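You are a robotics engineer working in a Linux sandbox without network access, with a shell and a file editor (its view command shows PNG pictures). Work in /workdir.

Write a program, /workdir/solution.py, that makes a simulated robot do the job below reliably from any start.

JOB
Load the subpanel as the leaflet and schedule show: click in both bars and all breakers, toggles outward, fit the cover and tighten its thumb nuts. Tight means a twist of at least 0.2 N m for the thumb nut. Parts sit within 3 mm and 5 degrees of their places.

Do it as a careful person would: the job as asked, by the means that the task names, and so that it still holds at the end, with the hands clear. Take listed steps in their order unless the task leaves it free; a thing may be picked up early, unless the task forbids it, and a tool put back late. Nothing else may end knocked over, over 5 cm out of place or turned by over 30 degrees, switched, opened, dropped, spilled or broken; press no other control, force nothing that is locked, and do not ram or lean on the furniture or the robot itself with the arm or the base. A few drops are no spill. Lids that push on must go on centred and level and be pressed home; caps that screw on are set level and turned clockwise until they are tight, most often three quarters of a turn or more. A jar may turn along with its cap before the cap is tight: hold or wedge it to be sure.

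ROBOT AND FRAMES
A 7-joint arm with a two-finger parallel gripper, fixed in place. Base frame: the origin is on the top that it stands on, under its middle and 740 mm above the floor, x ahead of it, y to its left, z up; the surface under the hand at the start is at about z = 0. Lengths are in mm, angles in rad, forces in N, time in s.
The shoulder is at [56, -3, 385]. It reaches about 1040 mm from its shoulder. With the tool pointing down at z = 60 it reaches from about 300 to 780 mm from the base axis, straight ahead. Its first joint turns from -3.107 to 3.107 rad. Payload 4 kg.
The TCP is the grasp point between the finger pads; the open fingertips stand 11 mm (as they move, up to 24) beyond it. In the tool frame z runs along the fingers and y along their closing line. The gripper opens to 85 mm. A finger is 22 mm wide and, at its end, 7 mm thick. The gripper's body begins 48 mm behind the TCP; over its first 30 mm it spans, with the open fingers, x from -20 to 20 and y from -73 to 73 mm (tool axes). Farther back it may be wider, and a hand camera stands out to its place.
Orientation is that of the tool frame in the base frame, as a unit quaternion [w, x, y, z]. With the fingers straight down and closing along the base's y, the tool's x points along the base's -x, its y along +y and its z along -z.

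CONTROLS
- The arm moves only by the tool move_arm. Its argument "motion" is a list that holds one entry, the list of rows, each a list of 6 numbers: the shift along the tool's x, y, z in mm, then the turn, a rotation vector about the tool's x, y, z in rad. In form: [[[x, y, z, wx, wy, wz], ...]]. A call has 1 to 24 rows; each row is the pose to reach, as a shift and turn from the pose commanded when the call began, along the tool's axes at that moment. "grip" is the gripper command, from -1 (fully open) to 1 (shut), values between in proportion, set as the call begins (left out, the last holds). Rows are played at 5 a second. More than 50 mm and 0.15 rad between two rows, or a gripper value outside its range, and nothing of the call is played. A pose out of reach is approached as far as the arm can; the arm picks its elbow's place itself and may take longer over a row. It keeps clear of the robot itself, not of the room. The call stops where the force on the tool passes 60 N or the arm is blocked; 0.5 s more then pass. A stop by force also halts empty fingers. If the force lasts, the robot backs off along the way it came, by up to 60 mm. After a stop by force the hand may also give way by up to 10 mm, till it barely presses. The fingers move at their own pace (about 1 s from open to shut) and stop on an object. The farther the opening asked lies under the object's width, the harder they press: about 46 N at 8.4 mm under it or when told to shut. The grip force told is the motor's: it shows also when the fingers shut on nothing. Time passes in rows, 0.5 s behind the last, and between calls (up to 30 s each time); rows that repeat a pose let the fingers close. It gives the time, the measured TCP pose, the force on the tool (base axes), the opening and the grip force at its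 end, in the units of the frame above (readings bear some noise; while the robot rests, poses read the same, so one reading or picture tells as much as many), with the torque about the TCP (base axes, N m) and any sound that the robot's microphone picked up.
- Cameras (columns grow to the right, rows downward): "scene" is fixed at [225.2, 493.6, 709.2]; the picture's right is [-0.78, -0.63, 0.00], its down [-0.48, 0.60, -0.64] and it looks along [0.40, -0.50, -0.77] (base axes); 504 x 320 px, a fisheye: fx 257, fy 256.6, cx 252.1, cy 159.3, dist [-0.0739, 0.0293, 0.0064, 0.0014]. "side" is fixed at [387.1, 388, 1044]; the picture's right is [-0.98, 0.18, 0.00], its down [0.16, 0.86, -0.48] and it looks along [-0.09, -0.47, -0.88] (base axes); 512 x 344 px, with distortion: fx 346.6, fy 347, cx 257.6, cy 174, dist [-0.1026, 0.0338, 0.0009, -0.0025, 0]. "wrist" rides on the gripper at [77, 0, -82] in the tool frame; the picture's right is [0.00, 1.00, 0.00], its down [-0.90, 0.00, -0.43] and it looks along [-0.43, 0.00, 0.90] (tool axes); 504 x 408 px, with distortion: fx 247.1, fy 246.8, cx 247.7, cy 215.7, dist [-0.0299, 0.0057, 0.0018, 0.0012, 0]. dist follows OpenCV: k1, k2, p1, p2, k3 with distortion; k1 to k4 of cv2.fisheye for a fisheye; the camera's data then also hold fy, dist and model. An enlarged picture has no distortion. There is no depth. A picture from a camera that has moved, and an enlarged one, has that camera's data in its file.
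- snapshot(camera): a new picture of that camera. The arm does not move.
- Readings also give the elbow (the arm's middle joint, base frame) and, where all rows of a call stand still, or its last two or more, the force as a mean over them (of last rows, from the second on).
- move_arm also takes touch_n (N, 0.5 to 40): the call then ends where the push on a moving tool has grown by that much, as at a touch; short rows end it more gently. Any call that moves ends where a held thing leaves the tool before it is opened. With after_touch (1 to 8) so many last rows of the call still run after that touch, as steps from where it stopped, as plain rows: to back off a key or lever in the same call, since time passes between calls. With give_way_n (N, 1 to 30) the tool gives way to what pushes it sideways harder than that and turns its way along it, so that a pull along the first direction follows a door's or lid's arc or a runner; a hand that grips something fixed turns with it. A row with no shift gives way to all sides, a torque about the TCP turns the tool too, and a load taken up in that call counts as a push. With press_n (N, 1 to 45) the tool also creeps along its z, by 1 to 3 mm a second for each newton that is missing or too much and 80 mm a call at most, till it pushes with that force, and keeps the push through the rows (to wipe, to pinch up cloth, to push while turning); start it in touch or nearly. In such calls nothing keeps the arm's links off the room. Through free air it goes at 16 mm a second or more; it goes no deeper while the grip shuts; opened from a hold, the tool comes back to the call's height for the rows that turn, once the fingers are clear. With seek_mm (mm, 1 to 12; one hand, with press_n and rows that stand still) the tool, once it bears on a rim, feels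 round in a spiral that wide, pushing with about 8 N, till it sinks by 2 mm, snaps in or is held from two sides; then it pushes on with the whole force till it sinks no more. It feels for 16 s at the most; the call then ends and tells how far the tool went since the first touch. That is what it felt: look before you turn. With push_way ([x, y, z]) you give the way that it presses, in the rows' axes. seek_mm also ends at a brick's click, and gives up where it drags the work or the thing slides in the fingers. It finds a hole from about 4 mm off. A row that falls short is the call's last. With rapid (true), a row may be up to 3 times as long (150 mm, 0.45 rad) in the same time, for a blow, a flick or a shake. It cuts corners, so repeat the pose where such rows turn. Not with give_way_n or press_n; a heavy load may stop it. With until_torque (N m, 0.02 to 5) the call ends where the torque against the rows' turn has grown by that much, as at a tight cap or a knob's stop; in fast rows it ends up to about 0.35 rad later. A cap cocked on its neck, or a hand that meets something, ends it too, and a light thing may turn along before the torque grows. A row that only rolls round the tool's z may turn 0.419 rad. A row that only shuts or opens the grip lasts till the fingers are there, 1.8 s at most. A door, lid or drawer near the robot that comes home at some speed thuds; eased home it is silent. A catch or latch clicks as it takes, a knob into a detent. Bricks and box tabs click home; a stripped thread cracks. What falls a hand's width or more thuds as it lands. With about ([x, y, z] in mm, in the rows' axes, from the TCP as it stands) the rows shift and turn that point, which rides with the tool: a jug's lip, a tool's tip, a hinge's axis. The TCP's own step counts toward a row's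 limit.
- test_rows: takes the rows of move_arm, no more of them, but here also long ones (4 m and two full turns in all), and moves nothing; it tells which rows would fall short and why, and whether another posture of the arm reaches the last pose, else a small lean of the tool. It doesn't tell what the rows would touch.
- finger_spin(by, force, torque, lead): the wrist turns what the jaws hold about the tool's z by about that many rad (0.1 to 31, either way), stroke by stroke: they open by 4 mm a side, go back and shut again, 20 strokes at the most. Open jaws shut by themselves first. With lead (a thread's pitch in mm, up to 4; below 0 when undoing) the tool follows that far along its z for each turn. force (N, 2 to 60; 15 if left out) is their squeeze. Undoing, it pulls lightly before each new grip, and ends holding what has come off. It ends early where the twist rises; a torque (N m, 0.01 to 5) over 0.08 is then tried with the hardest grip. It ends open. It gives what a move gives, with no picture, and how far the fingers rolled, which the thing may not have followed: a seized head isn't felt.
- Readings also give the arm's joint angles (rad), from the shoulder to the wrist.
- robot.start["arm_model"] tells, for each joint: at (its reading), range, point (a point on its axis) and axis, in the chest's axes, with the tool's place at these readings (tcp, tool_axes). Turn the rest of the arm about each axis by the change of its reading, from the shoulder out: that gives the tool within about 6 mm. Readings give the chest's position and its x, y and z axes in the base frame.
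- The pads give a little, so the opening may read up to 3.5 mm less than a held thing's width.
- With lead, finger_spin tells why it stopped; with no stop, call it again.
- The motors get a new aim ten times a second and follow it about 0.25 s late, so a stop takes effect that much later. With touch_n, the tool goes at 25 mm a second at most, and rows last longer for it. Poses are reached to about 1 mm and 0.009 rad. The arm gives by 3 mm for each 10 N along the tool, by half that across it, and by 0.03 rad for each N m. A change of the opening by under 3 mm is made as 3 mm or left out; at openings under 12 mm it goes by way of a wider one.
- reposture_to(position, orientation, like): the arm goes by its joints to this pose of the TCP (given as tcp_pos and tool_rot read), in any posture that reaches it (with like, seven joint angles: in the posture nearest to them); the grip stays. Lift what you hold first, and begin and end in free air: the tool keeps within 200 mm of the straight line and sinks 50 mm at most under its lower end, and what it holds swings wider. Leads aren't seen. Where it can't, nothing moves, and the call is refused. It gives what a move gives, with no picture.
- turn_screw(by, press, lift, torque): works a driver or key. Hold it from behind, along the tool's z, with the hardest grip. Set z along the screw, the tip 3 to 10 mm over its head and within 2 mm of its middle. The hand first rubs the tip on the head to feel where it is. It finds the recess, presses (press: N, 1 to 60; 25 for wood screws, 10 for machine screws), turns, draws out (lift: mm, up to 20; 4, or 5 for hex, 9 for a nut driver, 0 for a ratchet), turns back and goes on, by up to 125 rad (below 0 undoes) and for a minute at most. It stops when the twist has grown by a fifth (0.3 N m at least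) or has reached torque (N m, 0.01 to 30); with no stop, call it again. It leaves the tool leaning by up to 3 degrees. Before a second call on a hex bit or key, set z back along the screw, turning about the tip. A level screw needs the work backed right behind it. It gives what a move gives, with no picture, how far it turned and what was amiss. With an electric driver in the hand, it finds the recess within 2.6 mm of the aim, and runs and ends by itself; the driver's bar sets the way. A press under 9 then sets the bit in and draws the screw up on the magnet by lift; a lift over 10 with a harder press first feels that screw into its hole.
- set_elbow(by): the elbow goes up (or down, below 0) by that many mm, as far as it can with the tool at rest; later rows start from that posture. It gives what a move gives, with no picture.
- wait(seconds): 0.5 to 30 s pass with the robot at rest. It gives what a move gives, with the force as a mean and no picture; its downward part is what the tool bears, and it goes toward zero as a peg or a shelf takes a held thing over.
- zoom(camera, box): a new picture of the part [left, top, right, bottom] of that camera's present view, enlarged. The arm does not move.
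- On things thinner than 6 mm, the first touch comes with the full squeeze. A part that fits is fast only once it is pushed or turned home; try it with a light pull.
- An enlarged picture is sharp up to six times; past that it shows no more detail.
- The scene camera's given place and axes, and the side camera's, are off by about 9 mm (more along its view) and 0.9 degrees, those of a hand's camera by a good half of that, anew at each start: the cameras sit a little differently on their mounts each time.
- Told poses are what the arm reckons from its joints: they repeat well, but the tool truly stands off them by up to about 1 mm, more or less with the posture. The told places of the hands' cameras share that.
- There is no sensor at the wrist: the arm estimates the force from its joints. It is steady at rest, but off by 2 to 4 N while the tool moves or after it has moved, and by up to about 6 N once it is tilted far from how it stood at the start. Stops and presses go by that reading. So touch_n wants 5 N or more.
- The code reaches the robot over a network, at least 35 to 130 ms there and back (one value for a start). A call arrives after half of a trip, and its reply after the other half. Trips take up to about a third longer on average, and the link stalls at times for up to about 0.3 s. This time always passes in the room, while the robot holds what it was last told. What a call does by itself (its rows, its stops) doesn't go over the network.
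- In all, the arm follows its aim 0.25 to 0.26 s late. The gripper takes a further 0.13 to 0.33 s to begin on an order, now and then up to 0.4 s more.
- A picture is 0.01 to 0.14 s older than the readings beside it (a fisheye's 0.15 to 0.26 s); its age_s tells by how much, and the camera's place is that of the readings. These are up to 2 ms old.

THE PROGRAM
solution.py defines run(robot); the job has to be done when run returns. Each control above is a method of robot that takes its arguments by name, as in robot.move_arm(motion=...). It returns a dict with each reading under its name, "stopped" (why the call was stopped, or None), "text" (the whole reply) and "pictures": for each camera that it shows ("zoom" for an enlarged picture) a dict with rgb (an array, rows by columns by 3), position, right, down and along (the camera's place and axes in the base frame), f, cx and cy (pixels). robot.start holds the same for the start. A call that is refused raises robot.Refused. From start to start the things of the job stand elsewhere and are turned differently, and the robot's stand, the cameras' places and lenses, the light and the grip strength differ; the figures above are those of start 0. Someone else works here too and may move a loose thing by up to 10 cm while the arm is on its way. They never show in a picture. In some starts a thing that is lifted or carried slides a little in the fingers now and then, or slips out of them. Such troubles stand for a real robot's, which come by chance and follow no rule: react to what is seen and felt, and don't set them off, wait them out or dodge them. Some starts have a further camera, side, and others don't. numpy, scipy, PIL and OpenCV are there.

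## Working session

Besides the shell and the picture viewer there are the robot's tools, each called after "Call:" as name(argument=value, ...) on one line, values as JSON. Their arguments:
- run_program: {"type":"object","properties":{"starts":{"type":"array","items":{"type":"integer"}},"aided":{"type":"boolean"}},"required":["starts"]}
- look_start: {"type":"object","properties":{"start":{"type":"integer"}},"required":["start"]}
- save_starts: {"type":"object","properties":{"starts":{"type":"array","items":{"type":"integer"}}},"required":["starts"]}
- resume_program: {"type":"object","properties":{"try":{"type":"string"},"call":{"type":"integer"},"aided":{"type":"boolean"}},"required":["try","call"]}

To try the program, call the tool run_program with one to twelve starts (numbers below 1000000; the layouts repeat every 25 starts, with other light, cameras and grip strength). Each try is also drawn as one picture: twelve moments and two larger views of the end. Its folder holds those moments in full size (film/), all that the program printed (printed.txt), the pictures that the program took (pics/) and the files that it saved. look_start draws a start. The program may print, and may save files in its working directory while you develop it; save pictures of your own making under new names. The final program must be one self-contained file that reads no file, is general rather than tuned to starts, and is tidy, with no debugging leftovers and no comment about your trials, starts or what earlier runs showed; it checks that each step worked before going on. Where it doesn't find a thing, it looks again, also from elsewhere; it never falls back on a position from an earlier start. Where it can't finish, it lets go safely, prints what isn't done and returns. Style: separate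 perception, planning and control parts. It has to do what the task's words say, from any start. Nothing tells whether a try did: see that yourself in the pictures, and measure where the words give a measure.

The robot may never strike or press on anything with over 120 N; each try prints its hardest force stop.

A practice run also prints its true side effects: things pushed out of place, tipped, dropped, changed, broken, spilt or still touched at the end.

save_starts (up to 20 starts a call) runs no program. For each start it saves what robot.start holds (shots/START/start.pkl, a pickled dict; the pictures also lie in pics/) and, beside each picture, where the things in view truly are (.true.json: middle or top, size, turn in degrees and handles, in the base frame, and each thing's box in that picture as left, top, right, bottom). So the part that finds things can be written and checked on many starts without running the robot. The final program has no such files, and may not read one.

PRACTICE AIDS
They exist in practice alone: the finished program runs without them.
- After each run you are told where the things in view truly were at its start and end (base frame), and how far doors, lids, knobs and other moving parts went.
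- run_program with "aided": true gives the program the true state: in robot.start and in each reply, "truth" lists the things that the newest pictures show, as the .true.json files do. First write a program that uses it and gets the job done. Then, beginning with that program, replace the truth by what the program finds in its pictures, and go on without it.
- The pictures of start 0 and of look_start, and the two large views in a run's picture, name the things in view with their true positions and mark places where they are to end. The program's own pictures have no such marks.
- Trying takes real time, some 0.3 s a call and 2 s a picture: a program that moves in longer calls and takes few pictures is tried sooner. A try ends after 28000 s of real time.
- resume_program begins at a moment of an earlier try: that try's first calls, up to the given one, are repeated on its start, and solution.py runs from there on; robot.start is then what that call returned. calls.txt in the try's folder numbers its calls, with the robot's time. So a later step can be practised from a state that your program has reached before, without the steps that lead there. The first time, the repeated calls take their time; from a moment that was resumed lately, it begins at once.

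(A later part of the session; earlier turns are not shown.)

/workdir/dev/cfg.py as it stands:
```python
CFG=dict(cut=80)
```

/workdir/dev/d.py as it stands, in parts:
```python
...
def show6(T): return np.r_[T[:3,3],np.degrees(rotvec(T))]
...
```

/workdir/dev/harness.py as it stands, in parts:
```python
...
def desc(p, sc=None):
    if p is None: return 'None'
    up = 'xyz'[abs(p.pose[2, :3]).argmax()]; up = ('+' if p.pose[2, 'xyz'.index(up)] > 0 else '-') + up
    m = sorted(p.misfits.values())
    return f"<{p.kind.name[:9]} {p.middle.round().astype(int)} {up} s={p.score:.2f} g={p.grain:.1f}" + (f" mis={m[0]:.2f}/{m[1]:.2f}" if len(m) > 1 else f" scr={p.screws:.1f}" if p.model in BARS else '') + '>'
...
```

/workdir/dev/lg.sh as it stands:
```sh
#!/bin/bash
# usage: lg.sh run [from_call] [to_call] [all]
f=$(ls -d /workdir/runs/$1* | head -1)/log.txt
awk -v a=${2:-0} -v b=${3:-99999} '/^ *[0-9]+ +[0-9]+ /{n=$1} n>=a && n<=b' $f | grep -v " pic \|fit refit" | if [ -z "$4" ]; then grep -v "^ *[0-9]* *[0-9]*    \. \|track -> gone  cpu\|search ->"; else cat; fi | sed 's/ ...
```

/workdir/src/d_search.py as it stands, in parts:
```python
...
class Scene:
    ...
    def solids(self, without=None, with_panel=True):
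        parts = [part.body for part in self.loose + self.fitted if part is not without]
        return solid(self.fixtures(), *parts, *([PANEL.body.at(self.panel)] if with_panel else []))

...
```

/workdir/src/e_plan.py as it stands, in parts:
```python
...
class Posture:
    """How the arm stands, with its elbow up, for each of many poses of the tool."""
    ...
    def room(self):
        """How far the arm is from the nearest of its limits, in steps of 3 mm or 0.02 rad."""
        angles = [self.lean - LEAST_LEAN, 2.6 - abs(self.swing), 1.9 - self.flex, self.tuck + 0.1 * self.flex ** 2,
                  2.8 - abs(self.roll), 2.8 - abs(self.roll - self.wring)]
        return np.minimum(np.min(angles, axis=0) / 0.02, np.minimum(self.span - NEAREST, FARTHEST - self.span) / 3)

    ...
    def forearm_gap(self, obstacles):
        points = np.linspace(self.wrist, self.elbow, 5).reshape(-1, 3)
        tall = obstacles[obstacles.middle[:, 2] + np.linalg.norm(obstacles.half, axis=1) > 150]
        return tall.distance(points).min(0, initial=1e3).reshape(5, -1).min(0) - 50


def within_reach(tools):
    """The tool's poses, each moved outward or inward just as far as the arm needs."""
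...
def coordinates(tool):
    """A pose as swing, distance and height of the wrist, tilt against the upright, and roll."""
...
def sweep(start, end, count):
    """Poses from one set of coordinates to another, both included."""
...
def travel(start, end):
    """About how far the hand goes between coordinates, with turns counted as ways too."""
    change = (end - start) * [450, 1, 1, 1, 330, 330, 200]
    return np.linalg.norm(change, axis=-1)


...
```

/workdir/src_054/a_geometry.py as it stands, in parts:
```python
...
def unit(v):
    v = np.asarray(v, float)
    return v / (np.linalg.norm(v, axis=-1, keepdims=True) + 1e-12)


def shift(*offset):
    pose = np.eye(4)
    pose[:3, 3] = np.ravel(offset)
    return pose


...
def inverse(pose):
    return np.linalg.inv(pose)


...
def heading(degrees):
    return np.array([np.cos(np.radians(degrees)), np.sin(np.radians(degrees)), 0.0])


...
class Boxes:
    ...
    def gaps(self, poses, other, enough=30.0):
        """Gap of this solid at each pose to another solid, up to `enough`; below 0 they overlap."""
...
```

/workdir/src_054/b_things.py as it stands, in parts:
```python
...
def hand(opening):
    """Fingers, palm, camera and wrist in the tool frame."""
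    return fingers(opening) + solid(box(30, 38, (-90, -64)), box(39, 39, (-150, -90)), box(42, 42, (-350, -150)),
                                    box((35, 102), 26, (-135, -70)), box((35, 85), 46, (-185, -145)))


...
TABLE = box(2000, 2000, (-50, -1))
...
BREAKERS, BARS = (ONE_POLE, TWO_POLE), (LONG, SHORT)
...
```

```bash
cd /workdir && cat src/f_control.py; ls runs/058_start441 | head -20; ls runs/058_start441/*.pkl | tail -12; cat dev/d.py | head -60
```

```text
# ======================================================================================
# Control: the arm, its fingers and its camera
# ======================================================================================

def spaced(tools, steps):
    """Rows along a path of poses, `steps` mm apart; a turn counts by how far it swings the wrist."""
    tools = np.asarray(tools)
    moves = np.linalg.norm(np.diff(tools[:, :3, 3], axis=0), axis=1)
    turns = np.linalg.norm(rotvec(inverse(tools[:-1]) @ tools[1:]), axis=1)
    progress = np.r_[0, np.cumsum(np.maximum(moves, 330 * turns) / steps + 1e-6)]
    marks = np.interp(np.linspace(0, progress[-1], int(progress[-1]) + 2)[1:], progress, np.arange(len(tools)))
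    return [blend(tools[int(mark)], tools[int(np.ceil(mark))], mark % 1) for mark in marks]


class Arm:
    """Moves the tool and keeps the latest readings. `aim` is the pose last commanded."""
    STIFFNESS = np.array([6.0, 6.0, 2.9])       # N for each mm that the arm gives, along the tool's axes

    def __init__(self, robot):
        self.robot, self.mount = robot, SAME
        self.held = None                    # the grip on the part in hand
        self.snaps, self.pops = 0, 0        # how often a part was heard to go home, and to come loose
        self.read(robot.start)
        self.aim, self.camera_offsets = self.tool, []
        self.asked = self.opening           # the opening last commanded
        self.idle = self.force              # the force as it read before the latest touch
        self.lens = self.view(robot.start['pictures']['wrist'])

    def call(self, control, **arguments):
        try:
            return getattr(self.robot, control)(**arguments)
        except self.robot.Refused as refusal:
            raise Setback(f'{control} was refused: {refusal}') from refusal

    def read(self, reply):
        self.tool = shift(reply['tcp_pos'])
        self.tool[:3, :3] = Rotation.from_quat(np.roll(reply['tool_rot'], -1)).as_matrix()
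        self.force, self.torque = np.array(reply['ft_force']), np.array(reply['torque'])
        self.opening, self.joints, self.elbow = reply['opening'], np.array(reply['joint angles']), reply['elbow']
        heard = reply['text'].partition('heard')[2]
        self.snaps += heard.count('snap') + heard.count('click')
        self.pops += heard.count('pop')

    @property
    def free(self):
        """Whether nothing keeps the tool from its aim: it neither pushes nor is shut on something fixed."""
        return abs(self.force).max() < 8 and (self.held or self.asked > 0)

    def view(self, picture):
        """A picture as a view, with the camera's told place brought in line with the tool's."""
        told = frame(picture['position'], np.array(picture['right']), picture['along'])
        self.camera_offsets.append(told[:3, 3] - (self.tool @ CAMERA_ON_TOOL)[:3, 3])
        return View(picture, shift(-np.median(self.camera_offsets, axis=0)) @ told, self.opening, self.mount)

    def look(self, points=None, margin=12.0):
        """A picture of the hand camera: the whole view, or enlarged round some points."""
        if points is None:
            return self.view(self.call('snapshot', camera='wrist')['pictures']['wrist'])
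        self.lens.told = self.tool @ CAMERA_ON_TOOL
        self.lens.remount(self.mount)
        size, pixels = self.lens.size, self.lens.project(points)
        low, high = np.clip(pixels.min(0), 0, size), np.clip(pixels.max(0), 0, size)
        needed = high - low + 2 * margin / self.lens.grain(points.mean(0))
        half = size / 2 * np.clip((needed / size).max(), 0.17, 0.95)
        middle = np.clip((low + high) / 2, half, size - half)
        reply = self.call('zoom', camera='wrist', box=np.r_[middle - half, middle + half].tolist())
        return self.view(reply['pictures']['zoom'])

    def play(self, tools, **options):
        """Takes the tool through these poses, one row each. Tells why it stopped early, if it did."""
        while len(tools):
            tools = np.array([*spaced([self.aim, tools[0]], 48), *tools[1:]])
            steps = inverse(self.aim) @ tools[:24]
            rows = np.hstack([steps[:, :3, 3], rotvec(steps)])
            rows = rows[np.cumsum(np.linalg.norm(rows[:, 3:], axis=1) > 2.65) <= 1]
            reply = self.call('move_arm', motion=[rows.tolist()], **options)
            self.read(reply)
            self.aim, tools = tools[len(rows) - 1], tools[len(rows):]
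            stop = reply['stopped'] or ('out of reach' if 'out of reach' in reply['text'] else None)
            if stop:
                self.aim = self.tool
            elif self.free and 'grip' not in options:
                distance, angle = difference(self.aim, self.tool)
                self.aim = blend(self.aim, self.tool, 1 if distance > 2.5 or angle > 1.5 else 0.25)
            if self.held and reply['stopped'] and not options:
                self.read(self.call('wait', seconds=0.5))
            if self.held and self.opening < self.held.width - 6:
                self.held = None
                raise Setback('it slipped out of the fingers')
            if stop:
                return stop
        return None

    def follow(self, route):
        """Goes along a planned route, more slowly where there is little room, and keeps the elbow up."""
        rows, last = [], self.aim
        for tools, gaps in route:
            rows += spaced([last, *tools[1:]], np.clip(1.2 * np.minimum(gaps[1:], gaps[:-1]), 12, 45))
            last = rows[-1]
            rows += [last] * int(gaps[-1] < 40)
        for piece in np.array_split(rows, len(rows) // 24 + 1):
            stop = self.play(piece)
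            if stop:
                raise Setback(f'the arm was held up on its way: {stop}')
            if Posture(self.tool).elbow[0, 2] - self.elbow[2] > 10:
                self.read(self.call('set_elbow', by=300))

    def slide(self, goal, step=15.0, **options):
        """Goes straight to a pose."""
        return self.play(spaced([self.aim, goal], step), **options)

    def settle(self, goal, tolerance=0.45):
        """Goes straight to a pose nearby, and works off what the arm falls short."""
        self.slide(goal)
        force = self.force
        for _ in range(3):
            distance, angle = difference(goal, self.tool)
            if max(distance, 1.3 * angle) < tolerance or distance > 4 or np.linalg.norm(self.force - force) > 2.5:
                break
            self.slide(self.aim @ inverse(self.tool) @ goal)

    def touch(self, goal, force=8.0, step=3.0):
        """Goes gently toward a pose; tells whether something stopped the tool well short of it."""
        self.idle = self.force
        return bool(self.slide(goal, step, touch_n=force)) and difference(goal, self.tool)[0] > 2

    def press(self, force, along=None, **options):
        """Pushes straight down with this force, and keeps it up along a shift if one is given."""
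        rows = [self.aim] * 5 + ([] if along is None else spaced([self.aim, shift(along) @ self.aim], 5))
        self.play(rows, press_n=force, push_way=(-self.aim[2, :3]).tolist(), **options)
        self.aim = self.tool

    def ease(self):
        """Takes back what the arm has given under a push, so that it rests without strain."""
        before = np.inf
        while 6 < (strain := np.linalg.norm(self.force - self.idle)) < 0.8 * before:
            before = strain
            self.slide(self.aim @ shift((self.force - self.idle) @ self.tool[:3, :3] / self.STIFFNESS))
        self.aim = self.tool

    def set_fingers(self, opening):
        self.held = None
        if max(abs(opening - self.opening), abs(opening - self.asked)) > 2:
            self.play([self.aim], grip=float(1 - 2 * opening / FULL_OPENING))
            self.asked = opening

    def back_off(self, distance=APPROACH):
        self.slide(self.aim @ shift(-distance * Z))
calls.txt
film
film.png
log.txt
pics
printed.txt
solution.py
state00.pkl
state01.pkl
v0000.pkl
v0003.pkl
v0005.pkl
v0007.pkl
v0009.pkl
v0011.pkl
v0013.pkl
v0016.pkl
v0019.pkl
v0022.pkl
v0024.pkl
runs/058_start441/v0100.pkl
runs/058_start441/v0105.pkl
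runs/058_start441/v0115.pkl
runs/058_start441/v0122.pkl
runs/058_start441/v0130.pkl
runs/058_start441/v0145.pkl
runs/058_start441/v0146.pkl
runs/058_start441/v0149.pkl
runs/058_start441/v0153.pkl
runs/058_start441/v0160.pkl
runs/058_start441/v0167.pkl
runs/058_start441/v0176.pkl
import sys,pickle,glob,json,time; sys.path.insert(0,'/workdir/dev')
import build; build.load(globals())
from layouts import things as truth_things
np.set_printoptions(precision=2,suppress=True,linewidth=200)
STARTS=sorted(int(d.split('/')[-1]) for d in glob.glob('/workdir/data/*'))
def LV(f,mount=np.eye(4)):
    p=pickle.load(open(f if f.endswith('.pkl') else f+'.pkl','rb')); T=np.eye(4); T[:3,:3]=p['rot'];T[:3,3]=p['tcp']
    v=View(p,frame(p['position'],np.array(p['right']),p['along']),p['opening'],mount); v.read=T; return v
def views(s,pat,mount=np.eye(4)): return [LV(f,mount) for f in sorted(glob.glob(f'/workdir/data/{s}/{pat}.pkl'))]
def true_pose(s,name):
    t=[t for t in truth_things(s) if t['name']==name][0]; return shift(*t['centre'][:2],0)@turn(Z,t['yaw'])
def canvas(v,k=2,gain=1.0): return np.clip(cv2.resize(v.rgb[:,:,::-1],None,fx=k,fy=k,interpolation=cv2.INTER_CUBIC)*gain,0,255).astype(np.uint8)
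def dots(im,v,P,col=(0,255,0),r=0):
    k=im.shape[1]/v.size[0]
    for u,w in np.round((v.project(P)+.5)*k-.5).astype(int):
        if 0<=u<im.shape[1] and 0<=w<im.shape[0]: im[max(w-r,0):w+r+1,max(u-r,0):u+r+1]=col
def draw(im,v,shape,pose,col=(0,255,0),r=0):
    ok=~shape.body.grown(-.15).hide(shape.sharp,apply(inverse(pose),v.eye)); dots(im,v,apply(pose,shape.points[ok]),col,r)
def wire(im,v,B,col=(0,255,255)):
    C=B.corners().reshape(-1,8,3)
    for c in C:
        for i in range(8):
            for b in (1,2,4):
                if not i&b: dots(im,v,np.linspace(c[i],c[i|b],int(np.linalg.norm(c[i]-c[i|b])*2)+2),col)
def mosaic(ims,nc,out='/workdir/tmp/m.png'):
    h=max(i.shape[0] for i in ims);w=max(i.shape[1] for i in ims); ims=[cv2.copyMakeBorder(i,0,h-i.shape[0],0,w-i.shape[1],0) for i in ims]
    while len(ims)%nc: ims.append(ims[0]*0)
    cv2.imwrite(out,np.vstack([np.hstack(ims[i:i+nc]) for i in range(0,len(ims),nc)]))
def show6(T): return np.r_[T[:3,3],np.degrees(rotvec(T))]
def unpack(d): return d and Part(MODELS[d['model']], d['pose'], d['score'], {KINDS[k]: v for k, v in d['misfits'].items()}, d['grain'], d['screws'])
def load_scene(d):
    if not d: return None
    sc = Scene(d['table']); sc.panel = d['panel']; sc.boards = {(LEAFLET, SCHEDULE_BOARD)[k]: v for k, v in d['boards'].items()}
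    sc.loose = [unpack(p) for p in d['loose']]; sc.fitted = [unpack(p) for p in d['fitted']]; return sc
def RD(run): return sorted(glob.glob(f"/workdir/runs/{run}*"),key=len)[0]
def RV(run,n,mount=None):
    p=pickle.load(open(f'{RD(run)}/v{n:04d}.pkl','rb')); p['rgb']=cv2.imdecode(p['jpg'],1)[:,:,::-1].copy()
    v=View(p,p['told'],p['opening'],p['mount'] if mount is None else mount); v.d=p; v.n=n; v.scene=load_scene(p['scene']); v.part=unpack(p['part']); return v
def RVS(run,a=0,b=9999,mount=None): return [RV(run,n,mount) for n in sorted(int(f[-8:-4]) for f in glob.glob(RD(run)+'/v*.pkl')) if a<=n<=b]
def RS(run,k):
    st=pickle.load(open(f'{RD(run)}/state{k:02d}.pkl','rb')); return load_scene(st['scene']),st
def desc(p):
    if p is None: return 'None'
    up = 'xyz'[abs(p.pose[2, :3]).argmax()]; up = ('+' if p.pose[2, 'xyz'.index(up)] > 0 else '-') + up
    m = sorted(p.misfits.values())
    return f"<{p.kind.name[:9]} {p.middle.round().astype(int)} {up} s={p.score:.2f} g={p.grain:.1f}" + (f" mis={m[0]:.2f}/{m[1]:.2f}" if len(m) > 1 else f" scr={p.screws:.1f}" if p.model in BARS else '') + '>'
def overlay(v,sc,k=2,gain=1.0):
    im=canvas(v,k,gain)
    for p in sc.loose+sc.fitted: draw(im,v,p.model.shape,p.pose,(0,255,0) if p in sc.loose else (255,255,0))
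    return im
```

```bash
cd /workdir && sed -n '170,186p' runs/058_start441/calls.txt | cut -c1-300; cat dev/harness.py | head -120
```

```text
170 408.7 s move_arm
171 410.1 s move_arm
172 411.3 s move_arm
173 415.4 s move_arm
174 419.2 s move_arm
175 420.4 s set_elbow
176 420.4 s zoom
177 422.5 s move_arm
178 425.4 s move_arm
179 426.6 s move_arm
180 427.8 s move_arm
181 430.4 s move_arm
182 461.9 s move_arm
CFG = {}
exec(open('/workdir/dev/cfg.py').read())
_run = run
DEV = dict(calls=0, t=0.0, pic=0, depth=0)
def s6(T): return np.r_[T[:3, 3], np.degrees(rotvec(T))].round(1)
def log(*a): LOG.write(f"{DEV['calls']:4d} {DEV['t']:6.0f} " + ' '.join(str(x) for x in a) + '\n')
class Spy:
    def __init__(s, robot): s._r = robot; s.start = robot.start; s.Refused = robot.Refused
    def __getattr__(s, name):
        f = getattr(s._r, name)
        def call(**kw):
            try: r = f(**kw)
            except s.Refused as e: log('REFUSED', name, e); raise
            DEV['calls'] += 1; DEV['t'] = r.get('time', DEV['t'])
            if 'truth' in r: DEV['truth'] = r['truth']
            if 'tcp_pos' in r and name not in ('snapshot', 'zoom'):
                extra = [l[:170] for l in r['text'].split('\n') if not l.startswith(('time', 'tcp_pos', 'tool_rot', 'ft_force', 'torque', 'opening', 'finger_force', 'joint', 'elbow', 'chest', 'mean f', 'stops so far'))]
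                extra = [l.replace('out of reach, approached as far as the arm can:','OOR').replace("the force on the tool changed by as much as was asked; the commanded pose now lies on the row's line, as far along as the tool got", 'touch') for l in extra]
                o = {k: (np.round(v, 2) if k != 'push_way' else '') for k, v in kw.items() if k != 'motion'}
                log('   .', name if name != 'move_arm' else len(kw['motion'][0]), *[f'{k}={v}' for k, v in o.items()], 'p', np.array(r['tcp_pos']), 'F', np.array(r['ft_force']), 'Tz', r['torque'][2], 'op', r['opening'], 'q', np.array(r['joint angles']).round(1), 'el', round(r['elbow'][2]), *extra)
            return r
        return call
def pack(p): return dict(model=MODELS.index(p.model), pose=p.pose, score=p.score, misfits={KINDS.index(k): v for k, v in p.misfits.items()}, grain=p.grain, screws=p.screws)
def unpack(d): return Part(MODELS[d['model']], d['pose'], d['score'], {KINDS[k]: v for k, v in d['misfits'].items()}, d['grain'], d['screws'])
def dump_scene(sc):
    return sc and dict(table=sc.table, panel=sc.panel, boards={(0 if k is LEAFLET else 1): v for k, v in sc.boards.items()}, loose=[pack(p) for p in sc.loose], fitted=[pack(p) for p in sc.fitted])
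def load_scene(d):
    sc = Scene(d['table']); sc.panel = d['panel']; sc.boards = {(LEAFLET, SCHEDULE_BOARD)[k]: v for k, v in d['boards'].items()}
    sc.loose = [unpack(p) for p in d['loose']]; sc.fitted = [unpack(p) for p in d['fitted']]; return sc
def desc(p, sc=None):
    if p is None: return 'None'
    up = 'xyz'[abs(p.pose[2, :3]).argmax()]; up = ('+' if p.pose[2, 'xyz'.index(up)] > 0 else '-') + up
    m = sorted(p.misfits.values())
    return f"<{p.kind.name[:9]} {p.middle.round().astype(int)} {up} s={p.score:.2f} g={p.grain:.1f}" + (f" mis={m[0]:.2f}/{m[1]:.2f}" if len(m) > 1 else f" scr={p.screws:.1f}" if p.model in BARS else '') + '>'
def wrap(cls, name, before=None, after=None):
    f = getattr(cls, name)
    def g(self, *a, **k):
        if before: log(name, before(self, *a, **k))
        t = time.process_time(); r = f(self, *a, **k)
        if after: log(name, '->', after(self, r, *a, **k), f'cpu={time.process_time() - t:.1f}')
        return r
    setattr(cls, name, g)
def install_spies():
    global fit
    view0 = Arm.view
    def view(self, picture):
        v = view0(self, picture); n = DEV['calls']; v.n = n
        d = {k: x for k, x in picture.items() if k != 'rgb'}; job = DEV.get('job')
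        d.update(jpg=cv2.imencode('.jpg', picture['rgb'][:, :, ::-1], [cv2.IMWRITE_JPEG_QUALITY, 96, cv2.IMWRITE_JPEG_SAMPLING_FACTOR, cv2.IMWRITE_JPEG_SAMPLING_FACTOR_444])[1], told=v.told, opening=self.opening, mount=self.mount, truth=DEV.get('truth'),
                 held=self.held and (self.held.pose, self.held.width), scene=job and dump_scene(job.scene), part=job and job.part and pack(job.part), step=DEV.get('step'))
        pickle.dump(d, open(f'v{n:04d}.pkl', 'wb')); log('   pic', 'zoom' if 'dist' not in picture else 'wide'); return v
    Arm.view = view
    fit0 = fit
    def fit(shape, pose, views, ways, reach, blockers=Boxes()):
        r = fit0(shape, pose, views, ways, reach, blockers); who = sys._getframe(1).f_code.co_name
        if who not in ('judge', 'score_part', 'fit_in_hand', 'sight_panel', 'find_boards', 'refit', '<listcomp>', '<genexpr>'): log('   fit', who, f's={r.score:.2f} seen={r.seen:.2f}', s6(inverse(pose) @ r.pose))
        return r
    global fit_in_hand, calibrate, sight_panel
    cal0, sp0 = calibrate, sight_panel
    def calibrate(s):
        r = cal0(s); log('   cal', len(s), s6(r[0]), s6(r[1])); return r
    def sight_panel(g, v, *a):
        r = sp0(g, v, *a); log('   sight', f's={r.score:.2f} seen={r.seen:.2f}', s6(inverse(g) @ r.pose)); return r
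    fih = fit_in_hand
    def fit_in_hand(shape, grip, up, view, blockers):
        r, slid = fih(shape, grip, up, view, blockers); pose = view.tool @ inverse(grip.pose)
        log('   in_hand', f's={r.score:.2f} seen={r.seen:.2f} w={r.weight:.0f}', s6(shift(-shape.middle) @ inverse(pose) @ r.pose @ shift(shape.middle)), 'SLID' * bool(slid)); return r, slid
    def save(self, place):
        k = PLACES.index(place); DEV['step'] = k
        pickle.dump(dict(scene=dump_scene(self.scene), mount=self.arm.mount, offs=self.arm.camera_offsets, lens=self.arm.lens_picture, calls=DEV['calls']), open(f'state{k:02d}.pkl', 'wb'))
        if k >= CFG.get('stop', 99): raise Missing('dev stop')
        return f'===== {k} {place.kind.name} {place.where}'
    wrap(Job, 'fill', save)
    wrap(Scout, 'survey', None, lambda s, r: f'{len(s.scene.boards)} boards\n' + '\n'.join(desc(p) for p in s.scene.loose))
    wrap(Scout, 'measure_panel', None, lambda s, r, *a: (r, s6(s.arm.mount), r and s6(s.scene.panel)))
    wrap(Scout, 'inspect', lambda s, p, *a: desc(p), lambda s, r, *a: desc(r))
    wrap(Scout, 'tour', lambda s, *a: '')
    wrap(Scene, 'track', None, lambda s, r, v: 'gone ' + ' '.join(desc(p) for p in s.vanished[-2:]))
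    wrap(Scene, 'search', None, lambda s, r, *a, **k: len(s.loose))
    tilt = lambda T: round(np.degrees(np.arccos(np.clip(-T[2, 2], -1, 1))))
    wrap(Job, 'pick_up', lambda s, p, *a: desc(p), lambda s, r, *a: f'w={s.arm.held.width:.0f} tilt={tilt(s.arm.tool)}')
    wrap(Job, 'carry', None, lambda s, r, *a: f'place={r[1]} tilt={tilt(s.arm.tool)}')
    wrap(Job, 'twist', None, lambda s, r, nut, g, length, od: f'{r} len={length} od={od} z={s.arm.tool[2,3]:.1f}')
    for n in ('drag', 'doubt_neighbours'): wrap(Job, n, lambda s, p: desc(p), lambda s, r, p: (desc(p), len(s.scene.loose)))
    for n in ('set_down', 'install', 'recover'): wrap(Job, n, lambda s, *a: '')
    wrap(Job, 'let_go', lambda s, *a, **k: f'snaps={s.arm.snaps} pops={s.arm.pops}')
    err0 = Setback.__init__
    def err(self, *a):
        if a and a[0] != 'there is no clear route': log('SETBACK', *a)
        else: log('   noroute')
        err0(self, *a)
    Setback.__init__ = err
def run(robot):
    global LOG
    globals()['print'] = lambda *a: (log('PRINT', *a), sys.stdout.write(' '.join(map(str, a))[:CFG.get('cut', 150)] + '\n'))
    LOG = open('log.txt', 'w', buffering=1); install_spies(); t0 = time.time()
    init0 = Job.__init__
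    def init(self, arm): init0(self, arm); DEV['job'] = self; arm.lens_picture = robot.start['pictures']['wrist']
    Job.__init__ = init
    if 'resume' in CFG:
        def when(folder, k): return next(float(l.split()[1]) for l in open(f'/workdir/runs/{folder}/log.txt') if f'fill ===== {k} ' in l)
        folder, k = min(CFG['resume'], key=lambda c: abs(when(*c) - robot.start['time'])); st = pickle.load(open(f'/workdir/runs/{folder}/state{k:02d}.pkl', 'rb')); DEV['calls'] = st['calls']
        robot.start['pictures'] = {'wrist': st['lens']}
        def survey(self): self.scene = load_scene(st['scene']); self.arm.mount = st['mount']; self.arm.camera_offsets = st['offs']
        Scout.survey = survey
        fill0 = Job.complete; Job.complete = lambda self, place: fill0(self, place) if PLACES.index(place) >= k else None
    if 'offset' in CFG:
        lower0 = Job.lower; rng = np.random.default_rng(1)
        Job.lower = lambda self, target, *a: lower0(self, shift(CFG['offset'] * (self.part.model is not KNOB) * heading(rng.uniform(0, 360))) @ target, *a)
    if 'resume' in CFG: globals().update(folder=folder, k=k)
    if 'extra' in CFG: exec(open(CFG['extra']).read(), globals())
    if 'skip' in CFG:
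        fill1 = Job.complete; Job.complete = lambda self, place: fill1(self, place) if PLACES.index(place) not in CFG['skip'] else None
    try: _run(Spy(robot))
    except Exception: log(traceback.format_exc()); print('CRASH', traceback.format_exc()[-500:])
    print(f"step {DEV.get('step')} t={DEV['t']:.0f} real={time.time() - t0:.0f}")
```

View /workdir/runs/058_start441/film.png

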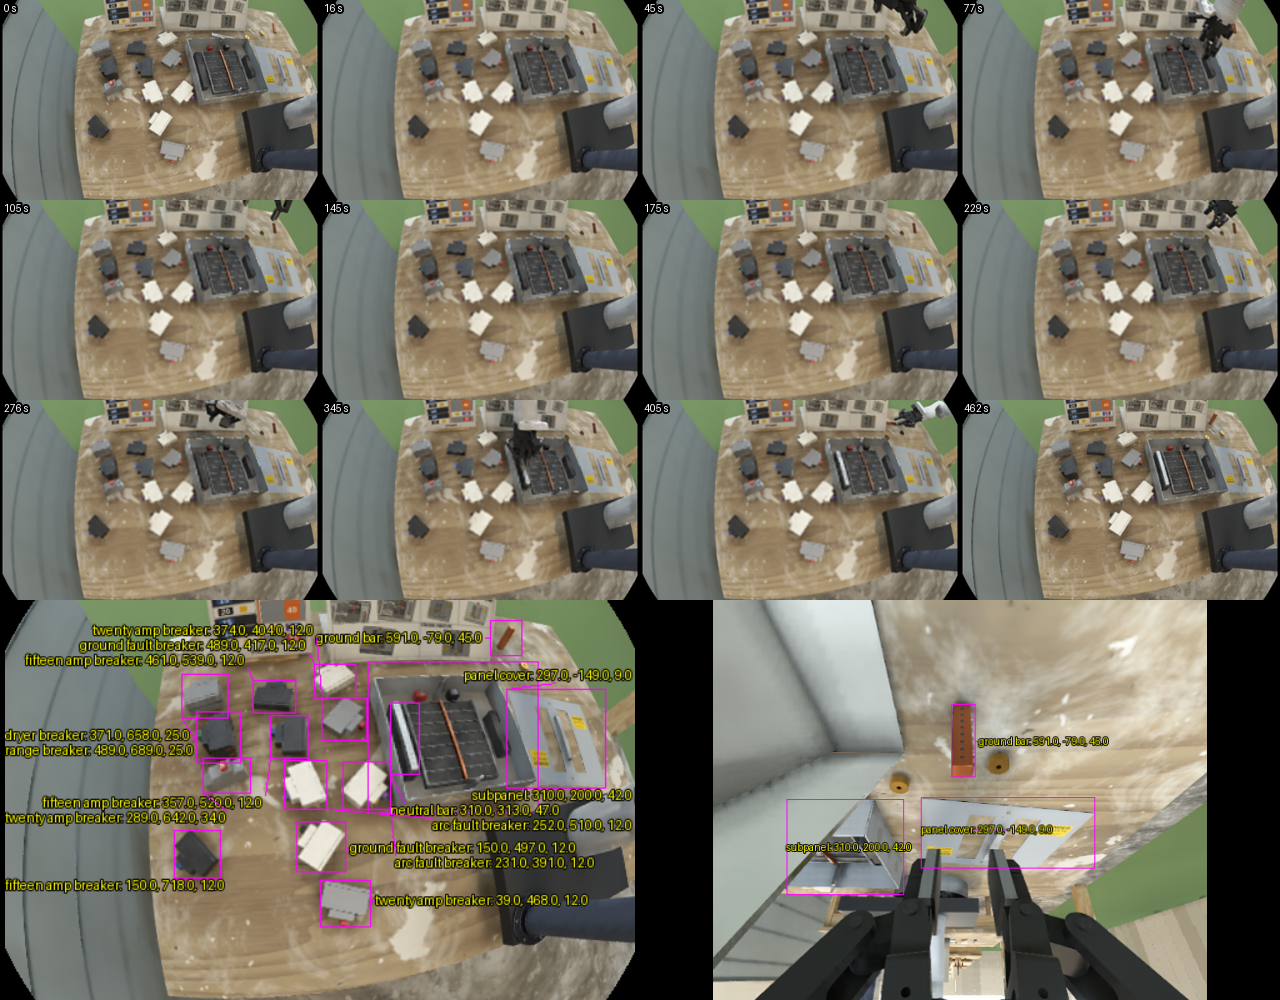

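```bash
cd /workdir && W=260 dev/lg.sh 058_start441 172 182 all | grep -v noroute | head -24 | cut -c1-260; tail -5 runs/058_start441/log.txt | cut -c1-260; sed -n 1,200p src/a_geometry.py
```

```text
 172 411 . 3 p [590.3 -97.3 43.8] F [-6.2 0.3 -0.9] Tz -0.89 op 17.8 q [-0.7 1.5 -0.1 0.9 -0.7 1.5 2.5] el 416
 172 411 pick_up -> w=18 tilt=60 cpu=1.7
 173 415 . 17 p [ 583.1 -130.8 77.2] F [-1. 0.7 -1.2] Tz 0.13 op 17.8 q [-0.4 1.4 0.2 0.7 -0.5 1.7 1.3] el 468
 174 419 . 16 p [607.2 -78.8 86.8] F [-1.3 -1.1 -0.1] Tz 0.16 op 17.8 q [ 0. 1.4 0.5 0.6 -0.4 1.8 0.3] el 456
 175 420 . set_elbow by=300 p [607.2 -79. 86.9] F [ 0.2 -1.9 -0.2] Tz 0.09 op 17.8 q [-0. 1.4 0.4 0.6 -0.3 1.7 0.2] el 460 OOR row 1
 176 420 in_hand s=0.76 seen=0.68 w=189 [ 0.6 0.5 0.1 -0. 0. -0. ] 
 176 420 carry -> place=False tilt=30 cpu=1.4
 176 420 set_down 
 177 422 . 1 p [608.5 -78.7 86.6] F [ 0. -1.3 -0.8] Tz 0.05 op 17.8 q [-0. 1.4 0.4 0.6 -0.3 1.8 0.2] el 459
 178 425 . 13 touch_n=8.0 p [608.4 -79.1 62.3] F [-1.3 1. 1.2] Tz 0.42 op 17.8 q [-0. 1.4 0.4 0.5 -0.3 1.7 0.2] el 441 stopped in row 12: touch
 178 425 let_go snaps=1 pops=0
 179 427 . 1 grip=0.29 p [607.5 -79.3 62.6] F [-1.2 1.2 1.4] Tz 0.28 op 30.1 q [-0. 1.4 0.4 0.6 -0.3 1.7 0.2] el 443
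 180 428 . 3 p [625.5 -79.2 92.3] F [-1.8 -0.3 -1.3] Tz 0.24 op 30.1 q [-0.1 1.5 0.4 0.3 -0.3 1.9 0.2] el 427
 180 428 pick_up <ground ba [590 -80 45] -y s=0.73 g=0.3 scr=1.0>
 181 430 . 1 grip=0.39 p [625.6 -79.1 92.6] F [-1.7 -0.2 -0.8] Tz 0.24 op 25.9 q [-0.1 1.5 0.4 0.3 -0.3 1.9 0.2] el 427
 181 430 SETBACK the hand cannot get there
 181 430 PRINT ground bar, right holder: the hand cannot get there; trying again
 181 430 recover 
 181 430 inspect <ground ba [590 -80 45] -y s=0.73 g=0.3 scr=1.0>
 181 430 SETBACK the hand cannot get there
 181 430 PRINT ground bar, right holder: the hand cannot get there; trying again
 181 430 recover 
 181 430 inspect <ground ba [590 -80 45] -y s=0.73 g=0.3 scr=1.0>
 181 430 SETBACK the hand cannot get there
 181    430 SETBACK the ground bar would not go to its place
 181    430 PRINT Stopped: the ground bar would not go to its place. Not done: ground bar (right holder); dryer breaker (left column, place 1); 15 A breaker (left column, place 2); ground fault breaker (left column, place 3); 15 A breaker (left column, place 4
 181    430    noroute
 182    462    . 22 touch_n=15 p [624.7 -79.5 200. ] F [-0.4 -0.3 -0.2] Tz 0.17 op 25.9 q [-0.1  1.3  0.4  0.3 -0.3  2.1  0.2] el 479
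 182    462 PRINT step 1 t=462 real=978
"""Loads the subpanel: both bars, twelve breakers, the cover and its two thumb nuts.

The file has five parts: geometry, the job's things, perception, planning and control.
Lengths are in mm. A pose is a 4 x 4 matrix in the base frame unless said otherwise.
"""
import itertools
from contextlib import suppress
from copy import copy
from dataclasses import dataclass, field, replace
from functools import lru_cache

import cv2
import numpy as np
from scipy.optimize import least_squares
from scipy.sparse.csgraph import dijkstra
from scipy.spatial.transform import Rotation

# ======================================================================================
# Geometry
# ======================================================================================

X, Y, Z = np.eye(3)
SAME = np.eye(4)


def unit(v):
    v = np.asarray(v, float)
    return v / (np.linalg.norm(v, axis=-1, keepdims=True) + 1e-12)


def shift(*offset):
    pose = np.eye(4)
    pose[:3, 3] = np.ravel(offset)
    return pose


def twist(rotvec):
    pose = np.eye(4)
    pose[:3, :3] = cv2.Rodrigues(np.asarray(rotvec, float))[0]
    return pose


def turn(axis, degrees):
    return twist(unit(axis) * np.radians(degrees))


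def frame(origin, x_axis, z_axis):
    """The pose with this z axis whose x axis is as near to the given one as can be."""
    z = unit(z_axis)
    x = unit(x_axis - z * np.dot(x_axis, z))
    pose = shift(origin)
    pose[:3, :3] = np.column_stack([x, np.cross(z, x), z])
    return pose


def about(point, motion):
    """The motion carried out about a point instead of the origin."""
    return shift(point) @ motion @ shift(-np.asarray(point))


def inverse(pose):
    return np.linalg.inv(pose)


def apply(pose, points):
    return np.asarray(points, float) @ pose[:3, :3].T + pose[:3, 3]


def rotvec(pose):
    return Rotation.from_matrix(pose[..., :3, :3]).as_rotvec()


def difference(a, b):
    """Distance (mm) and angle (degrees) between two poses."""
    return np.linalg.norm(a[:3, 3] - b[:3, 3]), np.degrees(np.linalg.norm(rotvec(inverse(a) @ b)))


def flattened(pose):
    """The nearest pose that stands upright on the table."""
    return frame(pose[:3, 3] * (X + Y), pose[:3, 0], Z)


def blend(a, b, share):
    pose = a @ twist(share * rotvec(inverse(a) @ b))
    pose[:3, 3] = a[:3, 3] + share * (b[:3, 3] - a[:3, 3])
    return pose


def heading(degrees):
    return np.array([np.cos(np.radians(degrees)), np.sin(np.radians(degrees)), 0.0])


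def bearing(v):
    return np.degrees(np.arctan2(v[1], v[0]))


CUBE = np.array(list(itertools.product((-1.0, 1.0), repeat=3)))


class Boxes:
    """A solid made of boxes, each with its middle, half sizes and axes."""

    def __init__(self, middle=(), half=(), axes=None):
        self.middle = np.reshape(middle, (-1, 3)).astype(float)
        self.half = np.reshape(half, (-1, 3)).astype(float)
        self.axes = np.tile(np.eye(3), (len(self), 1, 1)) if axes is None else axes

    def __len__(self):
        return len(self.middle)

    def __getitem__(self, which):
        return Boxes(self.middle[which], self.half[which], self.axes[which].reshape(-1, 3, 3))

    def __add__(self, other):
        return Boxes(np.vstack([self.middle, other.middle]), np.vstack([self.half, other.half]),
                     np.vstack([self.axes, other.axes]))

    def at(self, pose):
        return Boxes(apply(pose, self.middle), self.half, pose[:3, :3] @ self.axes)

    def grown(self, margin):
        return Boxes(self.middle, self.half + margin, self.axes)

    def corners(self):
        offsets = (CUBE * self.half[:, None]) @ self.axes.transpose(0, 2, 1)
        return (self.middle[:, None] + offsets).reshape(-1, 3)

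    def faces(self, share):
        """Nine points on the middle part of each face, and the face's normal at each."""
        spots = np.array([np.roll([side, a, b], axis) for axis in range(3) for side in (-1, 1)
                          for a in (-share, 0, share) for b in (-share, 0, share)])
        normals = np.trunc(spots) @ self.axes.transpose(0, 2, 1)
        points = self.middle[:, None] + (spots * self.half[:, None]) @ self.axes.transpose(0, 2, 1) + 0.2 * normals
        return points.reshape(-1, 3), normals.reshape(-1, 3)

    def local(self, points):
        """Points (p, 3) in each box's own frame: (boxes, 3, p)."""
        return self.axes.transpose(0, 2, 1) @ (points.T - self.middle[..., None])

    def distance(self, points):
        """Distance of each point from each box: (boxes, p)."""
        return np.linalg.norm(np.maximum(abs(self.local(points)) - self.half[..., None], 0), axis=1)

    def pierced(self, starts, ends):
        """How far along each line it last leaves the solid, as a share of the line; 0 if it misses."""
        start = self.local(starts)
        way = self.local(ends) - start + 1e-9
        centre, spread = -start / way, self.half[..., None] / abs(way)
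        enter, leave = (centre - spread).max(1), (centre + spread).min(1)
        return np.where((enter < leave) & (enter < 1), leave, 0).max(0, initial=0)

    def hide(self, points, eye):
        """Tells for each point whether the solid lies between it and the eye."""
        return self.pierced(points, eye[None]) > 0

    def top(self, points):
        """How high the solid reaches above each point."""
        return 2000 * self.pierced(points, points + 2000 * Z)

    def gaps(self, poses, other, enough=30.0):
        """Gap of this solid at each pose to another solid, up to `enough`; below 0 they overlap."""
        poses = np.reshape(poses, (-1, 4, 4))
        if len(poses) > 200:
            return np.concatenate([self.gaps(poses[k:k + 200], other, enough) for k in range(0, len(poses), 200)])
        result = np.full(len(poses), float(enough))
        middle = self.middle @ poses[:, :3, :3].transpose(0, 2, 1) + poses[:, None, :3, 3]
        reach = np.linalg.norm(self.half, axis=1) + enough
        low, high = (middle - reach[:, None]).min((0, 1)), (middle + reach[:, None]).max((0, 1))
        extent = (abs(other.axes) @ other.half[:, :, None])[..., 0]
        other = other[((other.middle + extent > low) & (other.middle - extent < high)).all(1)]
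        if not len(other):
            return result
        near = other.distance(middle.reshape(-1, 3)).reshape(len(other), len(poses), -1) < reach
        j, n, i = np.nonzero(near)
        back = other.axes[j].transpose(0, 2, 1)
        offset = (back @ (middle[n, i] - other.middle[j])[..., None])[..., 0]
        axes = back @ poses[n, :3, :3] @ self.axes[i]
        np.minimum.at(result, n, separation(offset, axes, self.half[i], other.half[j], enough))
        return result


def separation(offset, axes, half, fixed_half, enough):
    """Separating-axis gap of pairs of boxes; the first is given in the frame of the second."""
    size = abs(axes)
    gap = np.maximum(
        (abs(offset) - fixed_half - np.einsum('nij,nj->ni', size, half)).max(1),
        (abs(np.einsum('nij,ni->nj', axes, offset)) - half - np.einsum('nij,ni->nj', size, fixed_half)).max(1))
    close = gap < enough
    t, r, s, a, b = offset[close, :, None], axes[close], size[close], fixed_half[close, :, None], half[close, None]
    p, q = [1, 2, 0], [2, 0, 1]
    crossed = (abs(t[:, q] * r[:, p] - t[:, p] * r[:, q]) - a[:, p] * s[:, q] - a[:, q] * s[:, p]
               - b[:, :, p] * s[:, :, q] - b[:, :, q] * s[:, :, p])
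    sine = np.sqrt(np.maximum(1 - r * r, 1e-9))
    gap[close] = np.maximum(gap[close], np.where(sine > 0.05, crossed / sine, -np.inf).max((1, 2)))
    return gap


def box(x, y, z):
    """One box from its three spans; a single number stands for a span about zero."""
    spans = np.array([(-s, s) if np.isscalar(s) else s for s in (x, y, z)], float)
```

```bash
cd /workdir && cat > tmp/r441.py <<'E'
import sys; sys.path.insert(0,'/workdir/dev'); from d import *
v=RV('058_start441',176); sc=v.scene
T=v.tool.copy(); print(show6(T)); T[:3,3]=[625.6,-79.1,92.6]
P=Posture(T); print('span',P.span,'lean',P.lean,'flex',P.flex,'tuck',P.tuck,'roll',P.roll,'wring',P.wring,'room',P.room,'elbow',P.elbow)
obs=sc.solids(); print('forearm',P.forearm_gap(obs),'gap',hand(26).gaps(T,obs+TABLE))
for k,b in sc.boards.items(): print(show6(b))
for name,off in [('up',Z),('in',-X),('back',-T[:3,2]),('-y',-Y),('upin',unit(Z-X))]:
    for d in (10,20,30,50,70,120,190):
        W=(shift(off*d)@T)[None]; R=within_reach(W); P=Posture(R)
        print(name,d,(R-W)[0,:3,3],'span',P.span,'flex',P.flex,'room',P.room,'fore',P.forearm_gap(obs),'gap',hand(26).gaps(R,obs+TABLE))
E
python tmp/r441.py
```

```text
[ 607.48  -79.12   87.13 -173.84    0.14   46.58]
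span [725.11] lean [1.46] flex [1.87] tuck [0.95] roll [0.17] wring [0.06] room [-1.7] elbow [[475.78 -45.8  430.61]]
forearm [19.64] gap [12.92]
[527.77 200.05   0.    -0.     0.   -90.06]
[571.1  557.91  -0.    -0.     0.   -95.77]
up 10 [-4.82  0.53  0.  ] span [720.] flex [1.84] room [-0.] fore [24.46] gap [12.53]
up 20 [-4.69  0.52  0.  ] span [720.] flex [1.85] room [-0.] fore [24.33] gap [7.64]
up 30 [-4.7   0.52  0.  ] span [720.] flex [1.86] room [0.] fore [24.35] gap [2.63]
up 50 [-5.14  0.57  0.  ] span [720.] flex [1.89] room [0.] fore [24.78] gap [2.41]
up 70 [-6.13  0.68  0.  ] span [720.] flex [1.92] room [-0.98] fore [25.77] gap [2.31]
up 120 [-11.05   1.22   0.  ] span [720.] flex [1.99] room [-4.47] fore [30.69] gap [16.87]
up 190 [-23.92   2.63   0.  ] span [720.] flex [2.09] room [-9.4] fore [43.56] gap [30.]
in 10 [0. 0. 0.] span [715.18] flex [1.79] room [1.61] fore [29.64] gap [13.04]
in 20 [0. 0. 0.] span [705.25] flex [1.73] room [4.92] fore [39.64] gap [4.38]
in 30 [0. 0. 0.] span [695.32] flex [1.67] room [8.23] fore [49.64] gap [3.]
in 50 [0. 0. 0.] span [675.46] flex [1.58] room [14.85] fore [69.64] gap [3.03]
in 70 [0. 0. 0.] span [655.62] flex [1.51] room [19.73] fore [70.17] gap [7.92]
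in 120 [0. 0. 0.] span [606.05] flex [1.34] room [27.91] fore [68.58] gap [23.25]
in 190 [0. 0. 0.] span [536.8] flex [1.15] room [37.68] fore [98.09] gap [30.]
back 10 [-9.79  1.07  0.  ] span [720.] flex [1.83] room [0.] fore [24.43] gap [13.22]
back 20 [-14.6    1.59   0.  ] span [720.] flex [1.85] room [-0.] fore [24.24] gap [9.06]
back 30 [-19.51   2.11   0.  ] span [720.] flex [1.86] room [0.] fore [24.15] gap [4.8]
back 50 [-29.65   3.16   0.  ] span [720.] flex [1.88] room [0.] fore [24.29] gap [-0.14]
back 70 [-40.22   4.23   0.  ] span [720.] flex [1.91] room [-0.35] fore [24.85] gap [-1.19]
back 120 [-68.46   6.97   0.  ] span [720.] flex [1.97] room [-3.37] fore [28.1] gap [6.59]
back 190 [-112.5    10.97    0.  ] span [720.] flex [2.05] room [-7.63] fore [37.14] gap [30.]
-y 10 [-6.23  0.77  0.  ] span [720.] flex [1.82] room [0.] fore [25.88] gap [16.32]
-y 20 [-7.5   1.03  0.  ] span [720.] flex [1.82] room [0.] fore [27.16] gap [20.44]
-y 30 [-8.91  1.35  0.  ] span [720.] flex [1.82] room [0.] fore [28.57] gap [21.85]
-y 50 [-12.08   2.17   0.  ] span [720.] flex [1.82] room [-0.] fore [31.76] gap [25.04]
-y 70 [-15.74   3.26   0.  ] span [720.] flex [1.82] room [-0.] fore [35.43] gap [28.71]
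-y 120 [-26.82   7.42   0.  ] span [720.] flex [1.81] room [0.] fore [46.54] gap [30.]
-y 190 [-46.33  17.32   0.  ] span [720.] flex [1.79] room [-0.] fore [66.09] gap [30.]
upin 10 [0. 0. 0.] span [717.88] flex [1.82] room [0.71] fore [26.71] gap [12.04]
upin 20 [0. 0. 0.] span [710.72] flex [1.78] room [3.09] fore [33.78] gap [2.99]
upin 30 [0. 0. 0.] span [703.63] flex [1.75] room [5.46] fore [40.85] gap [3.]
upin 50 [0. 0. 0.] span [689.67] flex [1.7] room [10.11] fore [55.] gap [3.02]
upin 70 [0. 0. 0.] span [676.01] flex [1.66] room [12.1] fore [69.14] gap [14.91]
upin 120 [0. 0. 0.] span [643.3] flex [1.59] room [15.32] fore [104.49] gap [23.22]
upin 190 [0. 0. 0.] span [601.53] flex [1.55] room [17.4] fore [153.99] gap [30.]
```

```bash
cd /workdir && cat >> tmp/r441.py <<'E'
print('----')
body=hand(26); O=obs+TABLE
part=[p for p in sc.loose if p.model in BARS][0]; print(desc(part), show6(part.pose))
held=v.d['held']; 
# bar where it was set down
Tset=v.tool.copy(); Tset[:3,3]=[607.5,-79.3,62.6]; part.pose=Tset@inverse(held[0]); print(desc(part))
obs=sc.solids(); O=obs+TABLE
print('gap',body.gaps(T,O))
start=T
for narrows in (10,90):
  end_gap=min(body.gaps(T,O)[0],20)-1.5; start_room=Posture(start).room[0]
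  for off in [110*heading(a)+h*Z for a in range(0,360,60) for h in (20,90)]+[h*Z for h in (30,70)]+[-30*Y,-60*Y]:
    via=within_reach((shift(off)@T)[None])[0]; a,b=coordinates(T),coordinates(via)
    wanted=sweep(a,b,int(travel(a,b)/9)+2); tools=within_reach(wanted); offs=np.linalg.norm(tools[:,:3,3]-T[:3,3],axis=1); tools[offs<1]=wanted[offs<1]
    P=Posture(tools); g=body.gaps(tools,O,40); need=np.minimum(end_gap+.2*np.maximum(offs-narrows,0),20)
    reached=(P.room>np.minimum(start_room-3+offs/40,-1.5))|(offs<25)
    print(narrows,off.round(),'gap ok',(g>=need).all(),(g-need).min().round(1),'reached',reached.all(),'fore',P.forearm_gap(obs).min().round())
E
python tmp/r441.py | sed -n '/----/,$p'; grep -n "def hand" -A22 src/b_things.py; grep -n "LEAFLET" -B1 -A6 src/b_things.py | head -60
```

```text
----
<ground ba [590 -80   7] -x s=0.73 g=0.3 scr=1.0> [581.32 -79.94   6.6   -0.21  90.     0.15]
<ground ba [590 -80  45] -y s=0.73 g=0.3 scr=1.0>
gap [7.06]
10 [110.   0.  20.] gap ok False -3.7 reached True fore 23.0
10 [110.   0.  90.] gap ok False -26.6 reached True fore 24.0
10 [55. 95. 20.] gap ok False -33.9 reached True fore 20.0
10 [55. 95. 90.] gap ok False -55.2 reached False fore 21.0
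10 [-55.  95.  20.] gap ok False -56.9 reached True fore 24.0
10 [-55.  95.  90.] gap ok False -43.6 reached True fore 24.0
10 [-110.    0.   20.] gap ok False -11.6 reached True fore 25.0
10 [-110.    0.   90.] gap ok False -10.7 reached True fore 25.0
10 [-55. -95.  20.] gap ok False -10.7 reached True fore 25.0
10 [-55. -95.  90.] gap ok False -7.4 reached True fore 25.0
10 [ 55. -95.  20.] gap ok False -9.8 reached True fore 25.0
10 [ 55. -95.  90.] gap ok False -6.2 reached False fore 25.0
10 [ 0.  0. 30.] gap ok False -7.0 reached True fore 24.0
10 [ 0.  0. 70.] gap ok False -15.3 reached True fore 24.0
10 [ -0. -30.  -0.] gap ok False -10.2 reached True fore 25.0
10 [ -0. -60.  -0.] gap ok False -9.2 reached True fore 25.0
90 [110.   0.  20.] gap ok False -3.0 reached True fore 23.0
90 [110.   0.  90.] gap ok False -12.1 reached True fore 24.0
90 [55. 95. 20.] gap ok False -20.7 reached True fore 20.0
90 [55. 95. 90.] gap ok False -40.8 reached False fore 21.0
90 [-55.  95.  20.] gap ok False -42.5 reached True fore 24.0
90 [-55.  95.  90.] gap ok False -38.0 reached True fore 24.0
90 [-110.    0.   20.] gap ok False -2.2 reached True fore 25.0
90 [-110.    0.   90.] gap ok False -2.2 reached True fore 25.0
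90 [-55. -95.  20.] gap ok False -8.1 reached True fore 25.0
90 [-55. -95.  90.] gap ok False -5.3 reached True fore 25.0
90 [ 55. -95.  20.] gap ok False -5.7 reached True fore 25.0
90 [ 55. -95.  90.] gap ok False -4.4 reached False fore 25.0
90 [ 0.  0. 30.] gap ok False -2.9 reached True fore 24.0
90 [ 0.  0. 70.] gap ok False -3.2 reached True fore 24.0
90 [ -0. -30.  -0.] gap ok False -6.2 reached True fore 25.0
90 [ -0. -60.  -0.] gap ok False -6.4 reached True fore 25.0
36:def hand(opening):
37-    """Fingers, palm, camera and wrist in the tool frame."""
38-    return fingers(opening) + solid(box(30, 38, (-90, -64)), box(39, 39, (-150, -90)), box(42, 42, (-350, -150)),
39-                                    box((35, 102), 26, (-135, -70)), box((35, 85), 46, (-185, -145)))
40-
41-
42-class Shape:
43-    """A solid with points along the edges that a camera can see on it: those of its boxes, and
44-    rings (middle, radius, normal). `warm` is the part that is copper or yellow; the rest is grey."""
45-
46-    def __init__(self, body, step, bevel=0.0, rings=(), drawn=None, warm=Boxes()):
47-        self.body, self.warm = body, warm
48-        self.drawn = body if drawn is None else drawn
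49-        corners = body.corners()
50-        self.low, self.high = corners.min(0), corners.max(0)
51-        self.middle, self.radius = (self.low + self.high) / 2, np.linalg.norm(self.high - self.low) / 2
52-        rows = [self.box_edges(step, bevel)] + [self.ring_edge(step, *ring) for ring in rings]
53-        self.sharp, self.points, pieces, self.discs = (np.vstack(column) for column in zip(*rows))
54-        self.tangents, self.lengths = unit(pieces), np.linalg.norm(pieces, axis=1)
55-        self.outline = ~self.discs.any(1)       # `discs` holds radius times normal for the small rings
56-
57-    def box_edges(self, step, bevel):
58-        rows = []
148-LONG_BAR, SHORT_BAR = bar_shape(140, 13, copper=False), bar_shape(90, 8, copper=True)
149:LEAFLET = board_shape(420, (8, 308), 30, box(210, (5, 190), (0, 8)), box(200, (102, 189), (0, 0.3)))
150-STAND = solid(box((-90, 121), (-130, 216), (67, 101)), box(22, 22, (101, 1200)).at(shift(-55, 161, 0)),
151-              *[box(127, 34, (0, 67)).at(turn(Z, angle)) for angle in range(0, 180, 30)],
152-              box(50, 50, (101, 440)).at(shift(60, 0, 0)))
153-TABLE = box(2000, 2000, (-50, -1))
154-PANEL_HULL = box(144.8, 124.8, (0, 65.6))
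155-# The work keeps within this far of the panel, which stands in the middle of the worktop.
```

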